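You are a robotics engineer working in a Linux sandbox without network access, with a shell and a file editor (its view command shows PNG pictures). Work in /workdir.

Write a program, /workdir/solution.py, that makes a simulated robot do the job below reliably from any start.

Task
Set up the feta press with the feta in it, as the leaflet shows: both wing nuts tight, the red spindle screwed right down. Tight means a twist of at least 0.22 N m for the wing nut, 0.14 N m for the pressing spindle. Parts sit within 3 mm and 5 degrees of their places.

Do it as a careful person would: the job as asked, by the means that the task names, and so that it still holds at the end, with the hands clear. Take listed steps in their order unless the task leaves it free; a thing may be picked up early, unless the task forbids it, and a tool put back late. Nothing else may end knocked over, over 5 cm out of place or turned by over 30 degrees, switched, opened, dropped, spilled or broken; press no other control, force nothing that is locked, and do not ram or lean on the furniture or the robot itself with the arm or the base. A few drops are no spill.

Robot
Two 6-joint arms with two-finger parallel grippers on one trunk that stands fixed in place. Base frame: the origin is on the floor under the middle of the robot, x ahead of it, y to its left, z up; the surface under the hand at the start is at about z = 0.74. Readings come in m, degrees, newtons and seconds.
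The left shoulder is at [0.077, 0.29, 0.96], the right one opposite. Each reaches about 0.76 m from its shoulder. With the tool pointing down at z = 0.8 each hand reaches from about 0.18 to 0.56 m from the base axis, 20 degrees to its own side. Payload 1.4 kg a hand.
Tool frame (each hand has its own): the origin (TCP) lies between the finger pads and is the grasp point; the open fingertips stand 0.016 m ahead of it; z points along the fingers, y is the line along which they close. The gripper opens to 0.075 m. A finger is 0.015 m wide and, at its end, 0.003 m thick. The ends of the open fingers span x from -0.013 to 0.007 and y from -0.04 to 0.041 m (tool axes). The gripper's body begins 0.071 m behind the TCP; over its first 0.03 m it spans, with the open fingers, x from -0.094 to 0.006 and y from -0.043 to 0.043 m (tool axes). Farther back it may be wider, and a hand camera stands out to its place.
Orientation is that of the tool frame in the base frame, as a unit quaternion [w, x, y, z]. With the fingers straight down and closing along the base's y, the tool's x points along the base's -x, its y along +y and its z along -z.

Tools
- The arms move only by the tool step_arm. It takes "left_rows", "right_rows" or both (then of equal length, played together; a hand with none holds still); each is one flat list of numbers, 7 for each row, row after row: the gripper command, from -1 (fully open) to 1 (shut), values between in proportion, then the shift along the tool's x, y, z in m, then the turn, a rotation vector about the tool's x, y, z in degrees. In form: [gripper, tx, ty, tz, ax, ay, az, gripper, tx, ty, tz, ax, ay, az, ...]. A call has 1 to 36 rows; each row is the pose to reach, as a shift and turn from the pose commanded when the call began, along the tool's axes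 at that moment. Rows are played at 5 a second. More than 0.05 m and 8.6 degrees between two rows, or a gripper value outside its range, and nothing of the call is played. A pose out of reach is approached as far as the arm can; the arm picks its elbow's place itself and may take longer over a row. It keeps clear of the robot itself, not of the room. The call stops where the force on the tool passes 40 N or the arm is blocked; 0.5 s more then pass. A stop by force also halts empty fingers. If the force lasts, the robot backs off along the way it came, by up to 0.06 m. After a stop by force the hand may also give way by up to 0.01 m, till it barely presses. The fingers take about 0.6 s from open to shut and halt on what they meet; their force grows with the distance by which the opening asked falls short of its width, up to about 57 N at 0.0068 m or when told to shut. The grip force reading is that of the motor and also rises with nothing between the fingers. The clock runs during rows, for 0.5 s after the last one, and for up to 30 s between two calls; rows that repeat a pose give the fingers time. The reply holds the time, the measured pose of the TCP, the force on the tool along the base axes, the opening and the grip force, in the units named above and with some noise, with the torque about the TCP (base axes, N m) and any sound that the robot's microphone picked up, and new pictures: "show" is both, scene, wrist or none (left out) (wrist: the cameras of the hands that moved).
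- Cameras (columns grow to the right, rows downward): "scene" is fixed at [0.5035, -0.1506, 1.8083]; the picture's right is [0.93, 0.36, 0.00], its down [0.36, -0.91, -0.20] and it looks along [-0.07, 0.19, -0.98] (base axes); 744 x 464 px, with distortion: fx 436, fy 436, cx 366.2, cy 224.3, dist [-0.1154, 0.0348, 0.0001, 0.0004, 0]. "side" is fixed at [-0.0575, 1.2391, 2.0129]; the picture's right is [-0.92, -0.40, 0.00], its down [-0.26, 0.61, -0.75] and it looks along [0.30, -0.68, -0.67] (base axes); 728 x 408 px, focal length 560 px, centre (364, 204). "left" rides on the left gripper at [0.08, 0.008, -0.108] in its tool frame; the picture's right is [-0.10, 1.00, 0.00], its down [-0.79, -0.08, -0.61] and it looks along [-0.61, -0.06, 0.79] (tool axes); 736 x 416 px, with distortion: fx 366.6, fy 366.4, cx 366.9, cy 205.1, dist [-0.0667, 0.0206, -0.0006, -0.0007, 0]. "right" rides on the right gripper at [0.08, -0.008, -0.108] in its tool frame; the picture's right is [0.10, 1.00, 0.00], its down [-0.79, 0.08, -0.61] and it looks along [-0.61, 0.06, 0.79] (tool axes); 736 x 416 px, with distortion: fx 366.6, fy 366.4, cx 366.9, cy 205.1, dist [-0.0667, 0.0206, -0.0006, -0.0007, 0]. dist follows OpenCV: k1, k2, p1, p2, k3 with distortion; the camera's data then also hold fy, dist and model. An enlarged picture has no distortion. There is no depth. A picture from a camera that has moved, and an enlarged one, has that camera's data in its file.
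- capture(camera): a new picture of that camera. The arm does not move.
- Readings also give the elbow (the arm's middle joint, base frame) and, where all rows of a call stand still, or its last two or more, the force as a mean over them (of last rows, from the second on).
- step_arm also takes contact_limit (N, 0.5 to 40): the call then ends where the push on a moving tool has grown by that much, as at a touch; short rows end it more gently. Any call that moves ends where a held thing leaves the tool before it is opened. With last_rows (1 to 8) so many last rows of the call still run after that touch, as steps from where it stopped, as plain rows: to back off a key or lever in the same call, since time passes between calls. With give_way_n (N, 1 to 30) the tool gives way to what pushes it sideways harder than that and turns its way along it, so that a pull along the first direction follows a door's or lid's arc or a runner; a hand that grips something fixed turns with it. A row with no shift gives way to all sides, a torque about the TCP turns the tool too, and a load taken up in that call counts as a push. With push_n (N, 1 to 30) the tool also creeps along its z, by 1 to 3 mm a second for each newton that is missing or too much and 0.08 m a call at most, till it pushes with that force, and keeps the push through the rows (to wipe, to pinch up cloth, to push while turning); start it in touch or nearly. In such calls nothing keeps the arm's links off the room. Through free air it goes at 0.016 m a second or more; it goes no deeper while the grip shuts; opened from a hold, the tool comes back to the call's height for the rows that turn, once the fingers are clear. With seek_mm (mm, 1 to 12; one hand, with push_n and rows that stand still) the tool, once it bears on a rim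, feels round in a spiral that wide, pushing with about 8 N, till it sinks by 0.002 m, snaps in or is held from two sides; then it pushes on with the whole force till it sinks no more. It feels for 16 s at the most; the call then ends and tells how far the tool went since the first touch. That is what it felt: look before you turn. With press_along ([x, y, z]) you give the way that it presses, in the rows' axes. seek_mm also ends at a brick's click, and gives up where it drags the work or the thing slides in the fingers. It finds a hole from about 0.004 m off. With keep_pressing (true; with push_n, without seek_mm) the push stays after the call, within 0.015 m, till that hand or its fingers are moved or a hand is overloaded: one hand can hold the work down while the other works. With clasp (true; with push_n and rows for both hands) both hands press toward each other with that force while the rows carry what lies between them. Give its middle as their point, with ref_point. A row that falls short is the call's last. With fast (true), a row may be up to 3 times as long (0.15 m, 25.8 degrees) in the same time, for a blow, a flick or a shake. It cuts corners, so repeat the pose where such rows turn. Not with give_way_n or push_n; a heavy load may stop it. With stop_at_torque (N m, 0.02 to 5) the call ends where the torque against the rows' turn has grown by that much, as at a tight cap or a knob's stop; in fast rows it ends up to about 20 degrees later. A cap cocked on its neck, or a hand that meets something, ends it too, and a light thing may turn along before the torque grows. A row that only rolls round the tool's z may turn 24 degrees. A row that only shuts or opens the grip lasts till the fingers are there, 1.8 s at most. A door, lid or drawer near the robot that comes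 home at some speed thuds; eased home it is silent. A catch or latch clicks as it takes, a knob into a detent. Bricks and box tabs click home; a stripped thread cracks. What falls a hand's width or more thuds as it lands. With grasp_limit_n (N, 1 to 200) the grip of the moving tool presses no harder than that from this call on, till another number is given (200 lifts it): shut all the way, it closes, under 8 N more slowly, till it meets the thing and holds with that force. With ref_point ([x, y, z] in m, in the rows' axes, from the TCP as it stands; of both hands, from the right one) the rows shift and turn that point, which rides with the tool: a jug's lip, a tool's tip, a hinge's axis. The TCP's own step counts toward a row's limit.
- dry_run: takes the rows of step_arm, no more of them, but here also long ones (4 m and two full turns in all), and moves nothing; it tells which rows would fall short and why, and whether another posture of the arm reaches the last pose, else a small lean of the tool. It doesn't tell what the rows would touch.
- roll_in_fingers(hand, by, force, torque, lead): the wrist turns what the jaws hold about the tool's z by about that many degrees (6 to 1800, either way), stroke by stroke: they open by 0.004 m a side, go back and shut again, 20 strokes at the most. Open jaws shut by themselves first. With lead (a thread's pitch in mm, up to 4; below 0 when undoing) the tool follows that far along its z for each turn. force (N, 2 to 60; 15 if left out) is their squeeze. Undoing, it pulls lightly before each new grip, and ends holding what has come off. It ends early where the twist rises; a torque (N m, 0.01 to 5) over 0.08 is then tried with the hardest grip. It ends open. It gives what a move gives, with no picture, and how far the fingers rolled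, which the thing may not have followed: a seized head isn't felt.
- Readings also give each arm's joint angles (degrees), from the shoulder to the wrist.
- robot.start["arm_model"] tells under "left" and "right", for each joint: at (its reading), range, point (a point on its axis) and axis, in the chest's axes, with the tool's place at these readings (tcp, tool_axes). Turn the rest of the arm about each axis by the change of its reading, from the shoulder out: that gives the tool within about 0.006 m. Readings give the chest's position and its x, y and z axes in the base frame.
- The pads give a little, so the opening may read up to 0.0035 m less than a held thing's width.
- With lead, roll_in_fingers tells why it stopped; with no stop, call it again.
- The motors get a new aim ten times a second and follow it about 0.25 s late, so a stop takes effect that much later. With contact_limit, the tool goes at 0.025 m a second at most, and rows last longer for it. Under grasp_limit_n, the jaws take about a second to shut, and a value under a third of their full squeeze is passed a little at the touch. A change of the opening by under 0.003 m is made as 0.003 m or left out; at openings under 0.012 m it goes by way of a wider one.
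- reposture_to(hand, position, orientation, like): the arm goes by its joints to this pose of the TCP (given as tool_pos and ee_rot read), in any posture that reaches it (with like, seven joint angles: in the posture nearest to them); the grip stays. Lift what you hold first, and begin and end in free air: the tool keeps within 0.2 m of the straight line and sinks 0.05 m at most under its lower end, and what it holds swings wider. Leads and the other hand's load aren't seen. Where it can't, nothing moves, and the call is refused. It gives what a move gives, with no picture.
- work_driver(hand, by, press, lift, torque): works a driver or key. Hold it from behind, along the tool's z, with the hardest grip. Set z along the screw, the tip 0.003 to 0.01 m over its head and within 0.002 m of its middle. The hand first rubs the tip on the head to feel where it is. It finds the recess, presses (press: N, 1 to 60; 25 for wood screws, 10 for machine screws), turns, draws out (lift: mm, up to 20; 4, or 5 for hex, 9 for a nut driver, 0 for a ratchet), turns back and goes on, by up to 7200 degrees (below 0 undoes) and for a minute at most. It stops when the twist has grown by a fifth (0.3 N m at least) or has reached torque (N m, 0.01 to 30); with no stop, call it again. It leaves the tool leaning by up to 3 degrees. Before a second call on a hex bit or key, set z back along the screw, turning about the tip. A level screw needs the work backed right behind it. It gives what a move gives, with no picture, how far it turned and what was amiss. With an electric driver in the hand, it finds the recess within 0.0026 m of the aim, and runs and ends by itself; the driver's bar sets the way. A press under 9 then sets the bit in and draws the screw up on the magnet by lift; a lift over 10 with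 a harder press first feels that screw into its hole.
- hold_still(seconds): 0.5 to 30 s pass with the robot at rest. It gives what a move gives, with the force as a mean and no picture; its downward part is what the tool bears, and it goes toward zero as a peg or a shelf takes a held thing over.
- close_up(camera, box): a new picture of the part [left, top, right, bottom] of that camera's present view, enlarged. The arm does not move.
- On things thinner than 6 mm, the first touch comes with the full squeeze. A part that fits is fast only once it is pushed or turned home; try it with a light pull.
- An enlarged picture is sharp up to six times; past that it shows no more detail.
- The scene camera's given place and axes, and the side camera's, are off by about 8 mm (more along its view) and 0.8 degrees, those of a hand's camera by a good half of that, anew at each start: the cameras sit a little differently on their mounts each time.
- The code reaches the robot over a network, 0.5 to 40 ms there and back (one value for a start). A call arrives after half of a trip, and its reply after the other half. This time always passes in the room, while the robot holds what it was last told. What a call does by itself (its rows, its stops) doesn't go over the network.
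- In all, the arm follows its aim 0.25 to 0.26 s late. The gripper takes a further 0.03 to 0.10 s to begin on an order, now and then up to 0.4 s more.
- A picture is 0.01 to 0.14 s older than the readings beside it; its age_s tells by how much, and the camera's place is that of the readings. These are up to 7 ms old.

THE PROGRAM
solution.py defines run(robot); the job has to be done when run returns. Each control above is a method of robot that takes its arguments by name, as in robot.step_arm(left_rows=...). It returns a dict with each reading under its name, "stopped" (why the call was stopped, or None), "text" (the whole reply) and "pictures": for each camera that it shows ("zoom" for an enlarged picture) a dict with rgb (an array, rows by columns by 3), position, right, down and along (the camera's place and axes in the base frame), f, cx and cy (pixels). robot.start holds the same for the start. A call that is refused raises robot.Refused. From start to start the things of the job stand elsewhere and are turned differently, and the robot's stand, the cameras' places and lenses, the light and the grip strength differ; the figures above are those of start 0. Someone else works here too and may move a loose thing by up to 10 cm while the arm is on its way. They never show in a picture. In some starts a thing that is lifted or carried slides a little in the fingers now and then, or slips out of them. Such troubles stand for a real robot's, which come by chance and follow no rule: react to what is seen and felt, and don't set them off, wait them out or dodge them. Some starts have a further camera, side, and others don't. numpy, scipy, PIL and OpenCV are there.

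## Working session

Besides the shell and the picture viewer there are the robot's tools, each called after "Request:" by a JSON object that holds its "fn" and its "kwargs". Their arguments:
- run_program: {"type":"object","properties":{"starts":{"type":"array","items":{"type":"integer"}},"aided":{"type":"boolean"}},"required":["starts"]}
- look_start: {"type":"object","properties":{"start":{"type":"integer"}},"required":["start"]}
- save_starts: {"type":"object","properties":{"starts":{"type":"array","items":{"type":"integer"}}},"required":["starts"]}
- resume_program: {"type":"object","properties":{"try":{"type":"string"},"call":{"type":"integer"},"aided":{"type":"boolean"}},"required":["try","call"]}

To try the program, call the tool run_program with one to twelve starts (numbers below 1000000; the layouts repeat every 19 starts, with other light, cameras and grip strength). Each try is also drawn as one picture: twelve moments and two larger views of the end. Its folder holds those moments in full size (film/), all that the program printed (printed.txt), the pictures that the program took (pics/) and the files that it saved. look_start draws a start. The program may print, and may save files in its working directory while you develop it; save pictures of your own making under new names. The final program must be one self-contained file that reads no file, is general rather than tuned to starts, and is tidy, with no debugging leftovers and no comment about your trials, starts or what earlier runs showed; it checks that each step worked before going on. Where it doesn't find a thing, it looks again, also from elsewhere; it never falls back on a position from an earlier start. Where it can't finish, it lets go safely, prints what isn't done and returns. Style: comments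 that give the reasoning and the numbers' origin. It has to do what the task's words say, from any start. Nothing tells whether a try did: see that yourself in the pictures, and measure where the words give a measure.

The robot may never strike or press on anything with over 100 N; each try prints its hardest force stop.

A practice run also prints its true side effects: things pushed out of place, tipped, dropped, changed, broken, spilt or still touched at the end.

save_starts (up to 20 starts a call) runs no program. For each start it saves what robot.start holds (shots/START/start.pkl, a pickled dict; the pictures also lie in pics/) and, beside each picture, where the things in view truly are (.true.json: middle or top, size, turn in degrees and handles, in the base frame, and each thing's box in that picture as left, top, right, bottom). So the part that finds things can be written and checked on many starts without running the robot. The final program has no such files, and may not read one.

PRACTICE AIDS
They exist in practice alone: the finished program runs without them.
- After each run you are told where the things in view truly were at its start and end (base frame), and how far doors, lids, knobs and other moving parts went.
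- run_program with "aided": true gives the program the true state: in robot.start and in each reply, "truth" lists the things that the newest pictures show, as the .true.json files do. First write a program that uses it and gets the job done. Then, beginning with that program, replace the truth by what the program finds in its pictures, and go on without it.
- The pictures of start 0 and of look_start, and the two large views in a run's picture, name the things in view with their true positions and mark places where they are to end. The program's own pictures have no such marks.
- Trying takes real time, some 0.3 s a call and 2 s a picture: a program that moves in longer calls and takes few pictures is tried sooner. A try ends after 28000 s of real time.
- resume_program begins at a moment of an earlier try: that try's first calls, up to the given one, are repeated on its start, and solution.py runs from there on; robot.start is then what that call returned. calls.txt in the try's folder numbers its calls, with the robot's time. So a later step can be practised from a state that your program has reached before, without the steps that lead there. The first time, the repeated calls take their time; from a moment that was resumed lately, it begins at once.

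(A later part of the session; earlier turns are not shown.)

Request:
{"fn": "resume_program", "kwargs": {"try": "020_start8", "call": 315}}

```text
start 8: the program ran to its end; ended at 1051 s after 346 calls; force stops 0; side effects: none; picture: runs/026_start8/film.png
truly, at the start (base frame, m): press base middle [0.385, 0.229, 0.807], turned -154.0 degrees; drip tray middle [0.508, 0.477, 0.761], turned -90.0 degrees; drain plate middle [0.386, 0.478, 0.766], turned -90.0 degrees; cheese mould middle [0.27, 0.422, 0.779], turned -105.0 degrees; feta block middle [0.45, 0.04, 0.772], turned 146.0 degrees; pressing plate middle [0.329, 0.044, 0.767], turned 105.0 degrees; cross bar middle [0.551, -0.053, 0.769], turned -92.0 degrees; spacer tube middle [0.347, 0.608, 0.795], turned -90.0 degrees; spacer tube middle [0.447, 0.608, 0.795], turned -90.0 degrees; wing nut middle [0.371, -0.045, 0.76], turned 23.0 degrees; wing nut middle [0.334, -0.145, 0.76], turned -159.0 degrees; pressing spindle middle [0.482, -0.148, 0.773], turned 96.0 degrees; red lead middle [0.556, -0.31, 0.743]; blue lead middle [0.556, -0.46, 0.743]; white prep board middle [0.397, 0.513, 0.753], turned -90.0 degrees; green prep board middle [0.431, -0.049, 0.757], turned -92.0 degrees
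truly, at the end (base frame, m): press base middle [0.386, 0.23, 0.807], turned -154.0 degrees; drip tray middle [0.387, 0.229, 0.773], turned -154.0 degrees; drain plate middle [0.386, 0.229, 0.782], turned 26.0 degrees; cheese mould middle [0.387, 0.229, 0.801], turned -154.0 degrees; feta block middle [0.385, 0.23, 0.794], turned -154.0 degrees; pressing plate middle [0.387, 0.229, 0.829], turned 26.0 degrees; cross bar middle [0.385, 0.229, 0.857], turned 26.0 degrees; spacer tube middle [0.464, 0.268, 0.807], turned -8.0 degrees; spacer tube middle [0.307, 0.192, 0.807], turned 19.0 degrees; wing nut middle [0.465, 0.268, 0.875], turned 78.0 degrees; wing nut middle [0.306, 0.192, 0.875], turned -163.0 degrees; pressing spindle middle [0.483, -0.148, 0.773], turned 96.0 degrees; green prep board middle [0.431, -0.049, 0.757], turned -92.0 degrees; white prep board middle [0.397, 0.513, 0.753], turned -90.0 degrees; feta press leaflet middle [0.726, 0.214, 0.873], turned -93.0 degrees
bar[-0.8, 0.1, 110.5, 0.4] dra[0.1, -0.2, 27.9, -0.0] mou[0.2, -1.0, 34.5, 0.1] pla[0.6, -0.8, 72.9, 0.1] tub[-87.3, 0.2, 23.4, 89.7] tub[87.2, 0.4, 24.4, 60.0] tra[0.8, -0.7, 23.9, 0.0] fet[-0.2, 1.2, 34.2, 0.4] nut[88.0, -0.1, 123.4, 51.9] nut[-88.0, -0.1, 124.0, -9.4]
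```

```bash
cd /workdir; dev/lg 026_start8 0 9999 200 | grep "###\|text\|!!\|leg\|CHECK\|STOP\|REFUSED\|Error" | sed 's/ p \[[^]]*\] q \[[^]]*\]//'
```

```text
 315 0.0 leg nut right grasp [0. 10.4 22.5] z [0.0, -0.87, -0.5] y [-1.0, -0.0, -0.0] via [352.7 -47.2 755.5] cpu 3.3
 320 438.3 !! take the nut lies otherwise than planned
 320 438.3 !! start_thread the nut lies otherwise than planned
 320 438.3 leg nut right grasp [-3.2 9.9 22.5] z [0.27, -0.82, -0.5] y [-0.95, -0.31, -0.0] via [366.1 -82.2 755.6] cpu 2.9
 336 453.9 leg nut right grasp [-3. 9.3 23.] z [0.27, -0.83, -0.5] y [-0.95, -0.31, -0.0] via [366.1 -82.2 755.6] cpu 3.0
 348 466.7 leg nut left grasp [0. 0. 19.] z [0.0, 0.0, -1.0] y [0.0, 1.0, 0.0] direct cpu 0.3
 364 497.6 leg nut left grasp [-0.3 0.2 18.3] z [0.0, -0.01, -1.0] y [0.01, 1.0, -0.01] direct cpu 0.3
 377 512.0 step l 2 {'contact_limit': 4} w16.3 g28 F [-1.6, 0.4, -0.6] M [-0.03, 0.08, 0.02] STOP stopped in row 1 (left hand): touch; the commanded pose no
 379 520.8 ### stroke roll -100..91 lean 2 z 129.4 False
 380 521.7 CHECKPOINT started1 after call 380
 395 547.9 ### stroke roll -72..108 lean 1 z 129.8 False
 403 565.8 ### stroke roll -64..110 lean 0 z 129.1 False
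 410 582.8 ### stroke roll -62..112 lean 0 z 128.5 False
 420 602.6 ### stroke roll -59..109 lean 0 z 128.5 False
 430 622.5 ### stroke roll -62..112 lean 0 z 127.7 False
 437 639.3 ### stroke roll -60..108 lean 0 z 127.4 False
 444 656.3 ### stroke roll -64..109 lean 0 z 126.9 False
 453 675.5 ### stroke roll -62..112 lean 0 z 126.4 False
 460 692.3 ### stroke roll -59..109 lean 0 z 125.3 False
 467 709.4 ### stroke roll -64..110 lean 0 z 124.8 False
 473 725.5 step l 32 {'stop_at_torque': 0.33} w15.2 g56 F [-1.5, 0.8, 0.5] M [0.16, -0.07, -0.07] STOP stopped in row 32 (left hand): the torque grew by t
 474 726.5 ### stroke roll -63..107 lean 1 z 123.5 True
 480 737.0 step l 33 {'stop_at_torque': 0.33} w15.2 g56 F [2.5, 1.3, 2.3] M [-0.14, 0.1, -0.08] STOP stopped in row 3 (left hand): the torque grew by the am
 481 738.2 ### stroke roll -71..-60 lean 0 z 123.5 True
 484 739.1 CHECKPOINT nut1 after call 484
 484 739.1 leg nut left grasp [0. 10.4 22.5] z [0.0, -0.87, -0.5] y [-1.0, -0.0, -0.0] via [369.4 -19.3 755.5] cpu 3.3
 487 750.1 !! take the nut lies otherwise than planned
 487 750.1 !! start_thread the nut lies otherwise than planned
 487 750.1 leg nut left grasp [3.2 9.9 22.5] z [-0.27, -0.82, -0.5] y [-0.95, 0.31, -0.0] via [356.4 -24.2 755.5] cpu 3.5
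 503 766.2 leg nut left grasp [3. 8.7 20.9] z [-0.27, -0.81, -0.52] y [-0.95, 0.31, -0.0] via [356.4 -24.2 755.5] cpu 3.4
 518 783.8 leg nut left grasp [0. 0. 19.] z [0.0, 0.0, -1.0] y [-0.0, -1.0, -0.0] direct cpu 0.3
 534 800.4 leg nut left grasp [-0.6 -0. 17.6] z [-0.0, -0.01, -1.0] y [-0.0, -1.0, 0.01] direct cpu 0.3
 548 815.7 step l 2 {'contact_limit': 4} w15.9 g27 F [-1.6, 0.1, -1.4] M [-0.06, -0.17, 0.01] STOP stopped in row 2 (left hand): touch; the commanded pose
 550 824.0 ### stroke roll -57..111 lean 1 z 130.2 False
 551 824.9 CHECKPOINT started-1 after call 551
 564 849.6 ### stroke roll -45..112 lean 0 z 130.0 False
 572 867.8 ### stroke roll -54..109 lean 0 z 129.9 False
 582 887.5 ### stroke roll -58..111 lean 0 z 128.9 False
 589 904.3 ### stroke roll -54..108 lean 1 z 128.4 False
 597 922.1 ### stroke roll -58..110 lean 0 z 127.8 False
 604 939.1 ### stroke roll -56..106 lean 0 z 127.1 False
 612 957.3 ### stroke roll -60..108 lean 1 z 126.9 False
 622 977.2 ### stroke roll -57..112 lean 0 z 126.1 False
 629 994.3 ### stroke roll -54..108 lean 0 z 125.9 False
 636 1011.3 ### stroke roll -59..109 lean 0 z 124.9 False
 644 1029.4 ### stroke roll -58..110 lean 1 z 124.1 False
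 650 1041.6 step l 32 {'stop_at_torque': 0.33} w15.2 g56 F [-0.8, 1.6, 0.2] M [-0.36, -0.29, -0.11] STOP stopped in row 8 (left hand): the torque grew by 
 651 1042.5 ### stroke roll -56..-22 lean 0 z 124.0 True
 657 1048.2 step l 27 {'stop_at_torque': 0.33} w15.2 g56 F [0.2, 0.4, 0.9] M [-0.14, -0.25, -0.07] STOP stopped in row 3 (left hand): the torque grew by 
 658 1049.3 ### stroke roll -29..-20 lean 1 z 123.9 True
 661 1050.2 CHECKPOINT nut-1 after call 661
```

```bash
cd /workdir; wc -l dev/src/*.py; cat solution.py; cat dev/xs.py dev/dv.py
```

```text
    79 dev/src/p00_head.py
   133 dev/src/p10_shape.py
    96 dev/src/p20_parts.py
   236 dev/src/p30_picture.py
   266 dev/src/p40_world.py
   102 dev/src/p50_survey.py
   221 dev/src/p60_plan.py
   349 dev/src/p70_rig.py
   211 dev/src/p80_handle.py
   125 dev/src/p85_screw.py
    47 dev/src/p90_job.py
  1865 total
import sys; sys.path.insert(0,'/workdir/dev')
from xs import *
def run(robot):
    R,name=resume(robot); w=R.world; base=w.base
    try:
        for nut,side in zip(w.all('nut'),(1,-1)):
            R.persist(R.start_thread,nut,side,tries=3); save(R,'started%d'%side)
            R.persist(R.screw_down,nut,side,tries=2); save(R,'nut%d'%side)
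    except Exception as e:
        log(repr(e) if isinstance(e,Trouble) else traceback.format_exc()[-900:]); print(repr(e))
    print(report(R))
from dv import *
def twist(R,arm,centre,deg,sink=0.0,step=8,**opt):
    n=int(np.ceil(abs(deg)/step)); T0=arm.T; rs=[]
    for k in range(1,n+1):
        T=pose(centre-sink*k/n*Z,rot(Z,-deg*k/n))@pose(-centre)@T0
        rs.append(forward(arm.hand,arm.aim(T))[0])
    return R.play(arm,rs+rs[-1:],**opt)
def show(R,arm,t,name,meas=True):
    p=R.snap(arm); tr=[(np.round(np.array(o['centre'])*1e3).astype(int).tolist(),o.get('yaw'),o.get('tilt')) for o in S['last'].get('truth',[]) if KIND.get(o['name'])==t.kind and o['centre'][2]>0.82]
    z=R.enlarged(p,arm.camera,apply(t.T,t.shape.points*1.3)); cv2.imwrite('z_%03d_%s.png'%(S['n'],name),z.rgb[:,:,::-1])
    L=inv(R.world.base.T)@t.T; log('###',name,'belief',L[:3,3]/MM,'yaw %.0f'%yaw_of(t.T),'truth',tr)
"""Development wrapper: logging, truth, checkpoints."""
import sys,os,time,pickle,glob,traceback,functools
import lib
from lib import *
np.set_printoptions(suppress=True,linewidth=220,precision=1)
KIND={'press base':'base','drip tray':'tray','drain plate':'drain','cheese mould':'mould','feta block':'feta','pressing plate':'plate','spacer tube':'tube','cross bar':'bar','wing nut':'nut','pressing spindle':'spindle','green prep board':'green board','white prep board':'white board'}
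S=dict(n=0,t=0,f=None,pic=0,depth=0)
def log(*a):
    if S['f'] is None: S['f']=open('log.txt','w',buffering=1)
    print('%4d %6.1f'%(S['n'],S['t'])+' '*S['depth'],*a,file=S['f'])
def mm(d): return np.r_[d[:3]/MM,d[3:]/DEG]
def overlay(w,pic,cam,name,things=None,scale=1):
    im=pic.rgb[:,:,::-1].copy()
    for t in things or w.things:
        if t.shape is None or (things is None and t.kind in('cradle','peg')): continue
        s=Sight(pic,cam.T,t.shape,t.T,w.blockers(t,cam))
        if len(s.edge):
            for u in s.pixels: cv2.circle(im,(int(u[0]*16),int(u[1]*16)),12,(255,0,255),-1,cv2.LINE_AA,4)
    os.makedirs('ov',exist_ok=True); cv2.imwrite('ov/'+name+'.jpg',cv2.resize(im,None,fx=scale,fy=scale,interpolation=cv2.INTER_AREA))
def patch(cls,name):
    def deco(f):
        old=getattr(cls,name)
        @functools.wraps(old)
        def new(*a,**k): return f(old,*a,**k)
        setattr(cls,name,new)
    return deco
@patch(Rig,'call')
def _(old,s,control,**a):
    S['n']+=1; before={x.hand:x.read for x in s.arms}
    try: r=old(s,control,**a)
    except Exception as e:
        log('REFUSED',control,e); raise
    S['t']=r.get('time_s',S['t']); S['last']=r
    if 'truth' in r and r['truth']: S['truth']=r['truth']
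    if control not in('capture','close_up'):
        with open('moves.pkl','ab') as f: pickle.dump((S['n'],control,a,before,{k:v for k,v in r.items() if k not in('pictures','truth')}),f)
        hs=[h for h in HANDS if h+'_rows' in a] or [a.get('hand','left')]
        for h in hs:
            arm=s.world.arms[h]; o={k:v for k,v in a.items() if not k.endswith('rows')}
            log(control[:4],h[0],len(a.get(h+'_rows',[]))//7,o or '','p',arm.T[:3,3]/MM,'q',arm.q.round().astype(int),'w%.1f g%.0f'%(arm.width/MM,arm.squeeze),'F',r.get(h+'_mean force',r[h+'_wrist_force']),'M',r[h+'_torque'],('STOP '+str(r['stopped']).replace('the force on the tool changed by as much as was asked','touch')[:110]) if r['stopped'] else '')
        extra=[l for l in r['text'].split('\n') if not l.startswith(('time_s','left_','right_','chest','truth','left joints allow','right joints allow','stopped in row')) and l.strip()]
        if extra: log('   text:',' | '.join(extra)[:500])
    return r
FITS=[]
@patch(Fit,'__init__')
def _(old,s,*a,**k):
    old(s,*a,**k); FITS.append(s); del FITS[:-5]
@patch(Rig,'measure')
def _(old,s,thing,picture,camera,*slacks,**kw):
    FITS.clear(); w=s.world; T0=inv(camera.T)@thing.T; L0=thing.T; r=old(s,thing,picture,camera,*slacks,**kw)
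    if r is not None:
        d=gap(L0,thing.T if False else camera.T@T0); d=gap(camera.T@T0,thing.T); c=np.sqrt(np.diag(w.doubt(thing,camera)))
        log('  see',thing.kind,camera.kind,'f%d'%picture.f[0],r,' '.join('[%.2f %.2f n%d]'%(f.support,f.tint,len(f.sight.edge)) for f in FITS),'d',mm(d),'sd',mm(c))
        if S.get('ov',1) and (slacks or r is False) and camera.kind!='scene': overlay(w,picture,camera,'%04d_%s'%(S['n'],thing.kind.replace(' ','')),[thing])
    elif slacks: log('  see',thing.kind,'out of sight')
    return r
@patch(Rig,'steer')
def _(old,s,arm,T,within=MM):
    old(s,arm,T,within); log('  steer miss',mm(gap(T,arm.T)))
@patch(Rig,'route')
def _(old,s,arm,goal):
    t=time.process_time(); r=old(s,arm,goal); log('  route rows',len(r),'cpu %.1f'%(time.process_time()-t)); return r
def trace(cls,*names):
    for name in names:
        def f(old,s,*a,name=name,**k):
            log('>>',name,*[getattr(x,'kind',None) or getattr(x,'hand','') for x in a]); S['depth']+=1
            try: return old(s,*a,**k)
            except Trouble as e:
                log('!!',name,e); raise
            finally: S['depth']-=1
        patch(cls,name)(f)
trace(Hands,'take','hover','insert','release','shed'); trace(Surveyor,'calibrate','survey','find_again','search')
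@patch(lib,'next_leg')
def _(old,world,thing,seats,known=()):
    t=time.process_time(); r=old(world,thing,seats,known)
    if r: log('leg',thing.kind,r[0].hand,'grasp',r[1][:3,3]/MM,'z',r[1][:3,2].round(2).tolist(),'y',r[1][:3,1].round(2).tolist(),'direct' if r[3] in seats else 'via %s'%(r[3].T[:3,3]/MM),'cpu %.1f'%(time.process_time()-t))
    return r
def compare(w,truth):
    out=[]
    for t in w.things:
        c=apply(t.T,t.shape.middle); e=[c-o['centre'] for o in truth if KIND.get(o['name'])==t.kind]
        if e: out.append('%s %s'%(t.kind,(min(e,key=np.linalg.norm)/MM).round().astype(int)))
    return ' '.join(out)
def save(rig,name):
    r=rig.robot; rig.robot=None; pickle.dump((rig,S['n']),open('ck_%s.pkl'%name,'wb')); rig.robot=r; log('CHECKPOINT',name,'after call',S['n'])
def resume(robot):
    """the checkpoint whose time and readings match robot.start"""
    if robot.start['time_s']==0: return None,None
    k=os.getcwd().split('start')[-1]; best=None
    for f in sorted(glob.glob('/workdir/runs/*_start%s/ck_*.pkl'%k),reverse=True):
        try: rig,n=pickle.load(open(f,'rb'))
        except Exception: continue
        e=max(np.linalg.norm(a.read[:3,3]-robot.start[a.hand+'_tool_pos']) for a in rig.arms)+abs(getattr(rig,'_t',0)-robot.start['time_s'])*1e-4
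        if best is None or e<best[0]-1e-7: best=e,rig,n,f
    e,rig,n,f=best
    for t in rig.world.members:
        if getattr(t,'kind',None) in SHAPES: t.shape=SHAPES[t.kind]
    rig.robot=robot; S['n']=n; log('resumed',f,e); return rig,f.split('ck_')[-1][:-4]
_save=save
def save(rig,name): rig._t=S['t']; _save(rig,name)
trace(Job,'stack','recover')
def report(R):
    w=R.world; b=w.base
    return ' '.join('%s%s'%(t.kind[:3],np.r_[t.local[:3,3]/MM,wrap(yaw_of(t.local),180)].round(1).tolist()) for t in w.things if t.parent is b)
trace(Fitter,'start_thread','screw_down')
@patch(Fitter,'stroke')
def _(old,s,arm,thing,side,**k):
    q=arm.q[5]; r=old(s,arm,thing,side,**k); log('### stroke roll %.0f..%.0f lean %.0f z %.1f'%(q,arm.q[5],angle_between(arm.T[:3,2],-Z),thing.local[2,3]/MM),r); return r
```

```bash
cd /workdir; cat dev/src/p00* dev/src/p10* dev/src/p20*
```

```text
"""Sets up the feta press as its leaflet shows."""
import functools
import itertools

import cv2
import numpy as np
from scipy.spatial import ConvexHull
from scipy.spatial.transform import Rotation

MM = 0.001
DEG = np.pi / 180
HANDS = ("left", "right")
X, Y, Z = np.eye(3)


# --------------------------------------------------------------------------------------
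# Poses
# --------------------------------------------------------------------------------------
def rot(axis, degrees):
    return Rotation.from_rotvec(np.asarray(axis, float) * degrees * DEG).as_matrix()


def pose(p=(0, 0, 0), R=None):
    T = np.eye(4)
    T[:3, 3] = p
    if R is not None:
        T[:3, :3] = R
    return T


def inv(T):
    return pose(-T[:3, :3].T @ T[:3, 3], T[:3, :3].T)


def apply(T, points):
    return points @ T[:3, :3].T + T[:3, 3]


def unit(v):
    return v / np.maximum(np.linalg.norm(v, axis=-1, keepdims=True), 1e-12)


def rotvec(R):
    return Rotation.from_matrix(R).as_rotvec()


def nudge(T, d):
    """T shifted by d[:3] and turned about its own origin by d[3:], both along the outer axes."""
    return pose(T[:3, 3] + d[:3], Rotation.from_rotvec(d[3:]).as_matrix() @ T[:3, :3])


def gap(A, B):
    """The d for which nudge(A, d) is B."""
    return np.r_[B[:3, 3] - A[:3, 3], rotvec(B[:3, :3] @ A[:3, :3].T)]


def shifted(T, by):
    return pose(T[:3, 3] + by, T[:3, :3])


def yaw_of(T):
    return np.arctan2(T[1, 0], T[0, 0]) / DEG


def angle_between(a, b):
    return np.arccos(np.clip(np.dot(unit(a), unit(b)), -1, 1)) / DEG


def wrap(degrees, period=360.0):
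    return (degrees + period / 2) % period - period / 2


def skew(v):
    return np.array([[0, -v[2], v[1]], [v[2], 0, -v[0]], [-v[1], v[0], 0]])


DOWN = np.diag([-1.0, 1.0, -1.0])  # fingers down, closing along y, camera towards the robot


# --------------------------------------------------------------------------------------
# Shapes: unions of convex pieces, with the edges that a camera can see on them
# --------------------------------------------------------------------------------------
def ring(r, z, at=(0, 0), n=24):
    a = np.arange(n) * 2 * np.pi / n
    return np.c_[at[0] + r * np.cos(a), at[1] + r * np.sin(a), np.full(n, float(z))]


def rect(hx, hy, z, r=0.0, at=(0, 0)):
    """Outline of a rectangle with half sides hx, hy and corners of radius r."""
    turns = np.linspace(0, 90, 5) if r else [45.0]
    return np.array([[at[0] + sx * (hx - r) + r * np.cos((90 * k + a) * DEG),
                      at[1] + sy * (hy - r) + r * np.sin((90 * k + a) * DEG), z]
                     for k, (sx, sy) in enumerate([(1, 1), (-1, 1), (-1, -1), (1, -1)]) for a in turns])


def block(x, y, z):
    return np.array(list(itertools.product(x, y, z)), float)


def cylinder(r, z0, z1, at=(0, 0), top=None, n=24):
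    return np.vstack([ring(r, z0, at, n), ring(top or r, z1, at, n)])


def soft_block(hx, hy, z0, z1, r):
    """A block with all edges rounded to radius r."""
    return np.vstack([rect(hx - r + r * s, hy - r + r * s, z, max(r * s, 0.05))
                      for s, c in [(0.38, 0.92), (0.71, 0.71), (0.92, 0.38), (1.0, 0.0)]
                      for z in (z0 + r - r * c, z1 - r + r * c)] +
                     [rect(hx - r, hy - r, z, 0.05) for z in (z0, z1)])


def both_ways(points):
    return [points, points * [-1, -1, 1]]


class Shape:
    """pieces: (corner points in mm, colour) for each convex piece; marks: closed outlines in mm on
    upward faces (holes, slots, inlays); step: the spacing of the samples along edges, in mm."""

    def __init__(self, pieces, marks=(), step=3.0):
        self.corners = [p * MM for p, _ in pieces]
        self.colours = [c for _, c in pieces]
        self.colour = next(c for c in self.colours if c)
        self.step = step * MM
        hulls = [ConvexHull(p) for p in self.corners]
        self.planes = [np.unique(np.round(h.equations, 7), axis=0) for h in hulls]
        self.middles = np.array([(p.max(0) + p.min(0)) / 2 for p in self.corners])
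        self.radii = np.array([np.linalg.norm(p - m, axis=1).max() for p, m in zip(self.corners, self.middles)])
        self.points = np.vstack([h.points[h.vertices] for h in hulls])
        self.middle = (self.points.max(0) + self.points.min(0)) / 2
        self.radius = np.linalg.norm(self.points - self.middle, axis=1).max()
        self._sample_edges(hulls, marks)
        self._sample_faces(hulls, 1.5 * step * MM)
        cloud = np.vstack([self.points, self.at, self.skin])  # thinned out, to check clearances with
        self.cloud = cloud[np.unique(np.round(cloud / max(1.2 * self.step, 3 * MM)), axis=0, return_index=True)[1]]

    def _sample_edges(self, hulls, marks):
        rows = []

        def add(a, b, n1, n2, piece, carry):
            """Samples along a..b; carry hands the unused length on, so short facets aren't oversampled."""
            length = np.linalg.norm(b - a)
            n = int((length + carry) / step)
            for k in range(n):
                rows.append(np.r_[a + (b - a) * (k + 0.5) / n, (b - a) / length, n1, n2, piece])
            return length + carry - n * step

        for piece, h in enumerate(hulls):
            step = min(self.step, max(self.radii[piece] / 5, MM))  # small features fix a pose best
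            carry = step / 2
            for i, (corners, beside) in enumerate(zip(h.simplices, h.neighbors)):
                for k, j in enumerate(beside):
                    n1, n2 = h.equations[i, :3], h.equations[j, :3]
                    if j > i and n1 @ n2 < 0.9999:
                        a, b = h.points[np.delete(corners, k)]
                        carry = add(a, b, n1, n2, piece, carry)
        rows = np.array(rows)
        # A seam between two pieces is no edge: round a true one, less than half the space is solid.
        side = np.cross(rows[:, 3:6], rows[:, 6:9])
        solid = sum(self.depth(rows[:, :3] + 0.2 * MM * (np.cos(a) * rows[:, 6:9] + np.sin(a) * side)) > 0
                    for a in (np.arange(36) + 0.5) * 10 * DEG)
        rows = list(rows[solid < 18])
        for outline in marks:
            step = min(self.step, max(np.ptp(outline, axis=0).max() * MM / 8, MM))
            carry = step / 2
            for a, b in zip(outline * MM, np.roll(outline, -1, 0) * MM):
                carry = add(a, b, Z, Z, -1, carry)
        rows = np.array(rows)
        self.at, self.along, self.n1, self.n2 = rows[:, :3], rows[:, 3:6], rows[:, 6:9], rows[:, 9:12]
        self.piece = rows[:, 12].astype(int)
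        self.sharp = (np.sum(self.n1 * self.n2, 1) < np.cos(50 * DEG)) | (self.piece < 0)

    def _sample_faces(self, hulls, step):
        """Points spread over the outer surface, each with its normal and its piece."""
        rng = np.random.default_rng(0)
        rows = []
        for piece, h in enumerate(hulls):
            a, b, c = h.points[h.simplices].transpose(1, 0, 2)
            area = np.linalg.norm(np.cross(b - a, c - a), axis=1) / 2
            n = int(area.sum() / step ** 2) + 4
            k = np.searchsorted(np.cumsum(area), (np.arange(n) + 0.5) / n * area.sum())
            w = rng.dirichlet([1, 1, 1], n)
            rows.append(np.c_[w[:, :1] * a[k] + w[:, 1:2] * b[k] + w[:, 2:] * c[k], h.equations[k, :3], np.full(n, piece)])
        rows = np.vstack(rows)
        rows = rows[self.depth(rows[:, :3] + 0.2 * MM * rows[:, 3:6]) < 0]
        self.skin, self.skin_normal = rows[:, :3], rows[:, 3:6]
        self.skin_tinted = np.array([c is not None for c in self.colours])[rows[:, 6].astype(int)]

    def depth(self, points):
        """How far each point lies inside the shape; below zero, about its distance outside."""
        return np.max([-(points @ e[:, :3].T + e[:, 3]).max(1) for e in self.planes], 0)

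    def hides(self, eye, points, margin):
        """Which of the points the shape, grown by margin, hides from the eye (all in its own frame)."""
        hidden = np.zeros(len(points), bool)
        rays = points - eye
        length = np.linalg.norm(rays, axis=1)
        to = self.middles - eye
        ahead = rays @ to.T / length[:, None]
        reach = self.radii + 2 * max(margin, 0)
        near = (np.sum(to ** 2, 1) - ahead ** 2 < reach ** 2) & (ahead - reach < length[:, None])
        for k in np.flatnonzero(near.any(0)):
            i = np.flatnonzero(near[:, k] & ~hidden)
            e = self.planes[k]
            slope = rays[i] @ e[:, :3].T
            t = (margin - e[:, 3] - e[:, :3] @ eye) / np.where(np.abs(slope) < 1e-12, 1e-12, slope)
            enter = np.where(slope <= -1e-12, t, 0).max(1)
            leave = np.where(slope > -1e-12, t, 1).min(1)
            hidden[i] = enter < np.minimum(leave, 1)
        return hidden




# --------------------------------------------------------------------------------------
# The parts, in mm as measured from pictures. Origin: middle of the underside; x: the long side.
# --------------------------------------------------------------------------------------
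TABLE = 0.74
BOARD = 12 * MM
ROD_X, ROD_TOP, HUB = 88 * MM, 134 * MM, 8.5 * MM


def base_shape():
    places = [(sx * x, sy * y) for x, y in [(75, 30), (45, 52.5)] for sx in (1, -1) for sy in (1, -1)]
    pins = [np.vstack([cylinder(3.8, 25, 27.2, at, n=16), ring(1.4, 30.7, at, 16)]) for at in places]
    rods = both_ways(cylinder(3.95, 25, 126, (88, 0))) + both_ways(cylinder(3.95, 126, 134, (88, 0)))
    return Shape([(soft_block(110, 62.5, 0, 25, 4), "wood")] + [(p, None) for p in rods + pins],
                 [ring(3.95, 25, at) for at in places + [(88, 0), (-88, 0)]], step=3.5)


def tray_shape():
    outer, inner = rect(69.7, 47.2, 0, 4.5), rect(67.6, 45.1, 0, 2.4)
    runs = [list(range(k, k + 5)) for k in range(0, 20, 5)] + [[k - 1, k] for k in range(0, 20, 5)]  # corners, then sides
    walls = [np.vstack([outer[run], inner[run]]) for run in runs]
    pieces = [np.vstack([outer, outer + 3 * Z])] + [np.vstack([w, w + 17.6 * Z]) for w in walls]
    return Shape([(p, "steel") for p in pieces], [rect(67, 44.5, 5.8, 2)])  # the floor's fillet gleams


def drain_shape():
    rail = [[x, y, z] for x in (-35, 35) for y, z in [(34, 6), (34, 8.3), (37, 12.7), (39.8, 12.7), (39.8, 6)]]
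    tab = [[x, y, z] for y in (-14, 14) for x, z in [(56.6, 6), (56.6, 19.5), (59.6, 27.5), (64.5, 27.5), (64.5, 6)]]
    pieces = [block((-65, 65), (-42.7, 42.7), (0, 6))] + both_ways(np.array(rail)) + both_ways(np.array(tab))
    return Shape([(p, "blue") for p in pieces], [rect(1.4, 24, 6, at=(x, 0)) for x in range(-45, 50, 10)])


def mould_shape():
    walls = both_ways(block((-55.5, 55.5), (29.5, 33), (0, 55))) + both_ways(block((52, 55.5), (-33, 33), (0, 55)))
    return Shape([(p, "yellow") for p in walls])


def nut_shape():
    wing = [[x, y, z] for y in (-1.8, 1.8) for x, z in [(7, 3), (11.7, 3), (20.8, 12.2), (20.8, 20.8), (15, 22.6), (7, 12.8)]]
    return Shape([(p, "brass") for p in [cylinder(8.5, 0, 13, n=32)] + both_ways(np.array(wing))], [ring(5.1, 13)], step=1.2)


def spindle_shape():
    knob = [cylinder(10, 40.6, 49.4), cylinder(18.3, 49.4, 63)] + [cylinder(6, 49.4, 63, p[:2], n=16) for p in ring(17.5, 0, n=6)]
    return Shape([(cylinder(5.4, 0, 40.6), None)] + [(p, "red") for p in knob], step=1.5)


SHAPES = {
    "base": base_shape(), "tray": tray_shape(), "drain": drain_shape(), "mould": mould_shape(),
    "feta": Shape([(soft_block(50.1, 27.5, 0, 40.3, 4.6), "cream")]),
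    "plate": Shape([(block((-50.8, 50.8), (-28.3, 28.3), (0, 7.7)), "wood"), (cylinder(12.9, 7.7, 29.5), "wood")], [ring(9.1, 29.5)], 2),
    "tube": Shape([(cylinder(8.9, 0, 86, n=32), "black")], [ring(4.8, 86)], 2),
    "bar": Shape([(block((-105, 105), (-16, 16), (0, 13.8)), "brown")],
                 [ring(4.7, 13.8, (88, 0)), ring(4.7, 13.8, (-88, 0)), ring(12.1, 13.8), ring(6.5, 13.8)], 2),
    "nut": nut_shape(), "spindle": spindle_shape(),
    "holder": Shape([(cylinder(11, 0, 22, n=32), "white")], [ring(6, 22)], 2),
    "green board": Shape([(block((-124.8, 124.8), (-164.8, 164.8), (0, 12)), "green")], step=7),
    "white board": Shape([(block((-124.8, 124.8), (-164.8, 164.8), (0, 12)), "white")], step=7),
    "leaflet": Shape([(np.array([[x, y, z] for y in (-210, 210) for x, z in [(-96, 0), (38, 265), (96, 0)]]), "white")], step=9),
    "cradle": Shape([(p, "white") for p in both_ways(block((43, 55), (-23, 23), (-10, 9)))], step=5),
    "peg": Shape([(cylinder(4.5, 0, 14, n=8), "white")]),
}
ON_TABLE = ("green board", "white board", "leaflet", "base")
FLAT = ("green board", "white board", "cradle", "peg")  # these hide nothing

# A finger in the tool's axes, from its tip back: z, x of its two edges, y of its outer and inner face.
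FINGER_SECTIONS = [(16, 5.3, -5.5, 2.6, 0), (10.7, 7.3, -10.4, 2.3, 0), (2, 7.2, -18.2, 3.7, 0), (-13.7, 7.5, -31.6, 6.35, 0.8),
                   (-26.6, 7.7, -43, 11.4, 1.5), (-45.1, 7.8, -61, 19.2, 2.9), (-56, 7.8, -100, 25, 2)]
OPEN = 0.075


def finger_pieces(side, width=0.0, bulk=0.0):
    """bulk: how much thicker than at its edge the finger is taken to be, as a share."""
    cuts = [np.array([[front, inner, z], [front, outer * (1 + bulk), z], [back, inner + 2 + bulk * outer, z], [back, inner, z]])
            for z, front, back, outer, inner in FINGER_SECTIONS]
    return [((np.vstack(pair) + width / 2 / MM * Y) * [1, side, 1], "black") for pair in zip(cuts, cuts[1:])]


def jaws_shape(width):
    """Both fingers as their own camera sees them: only their outlines stand out."""
    shape = Shape(finger_pieces(1, width)[:-1] + finger_pieces(-1, width)[:-1], step=1.5)
    shape.sharp[:] = False
    return shape


FINGERS = {side: Shape(finger_pieces(side, bulk=0.2), step=9) for side in (1, -1)}
PALM = Shape([(block((-103, 8), (-50, 50), (-86, -56)), "black"), (block((-30, 8), (-66, 66), (-75, -55)), "black"),
              (cylinder(31, -215, -86, (-45, 0), n=12), "black"), (block((-20, 75), (-14, 14), (-133, -115)), "black"),
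              (soft_block(19, 26, -143, -104, 12) + 88 * X, "black")], step=16)
RAIL = Shape([(block((-103, 8), (-66, 66), (-86, -55)), "black")], step=30)  # what of the palm its own camera sees


def gripper(T, width):
    """The gripper's shapes with their poses, for a tool pose and an opening."""
    return [(FINGERS[side], T @ pose(side * width / 2 * Y)) for side in (1, -1)] + [(PALM, T)]
```

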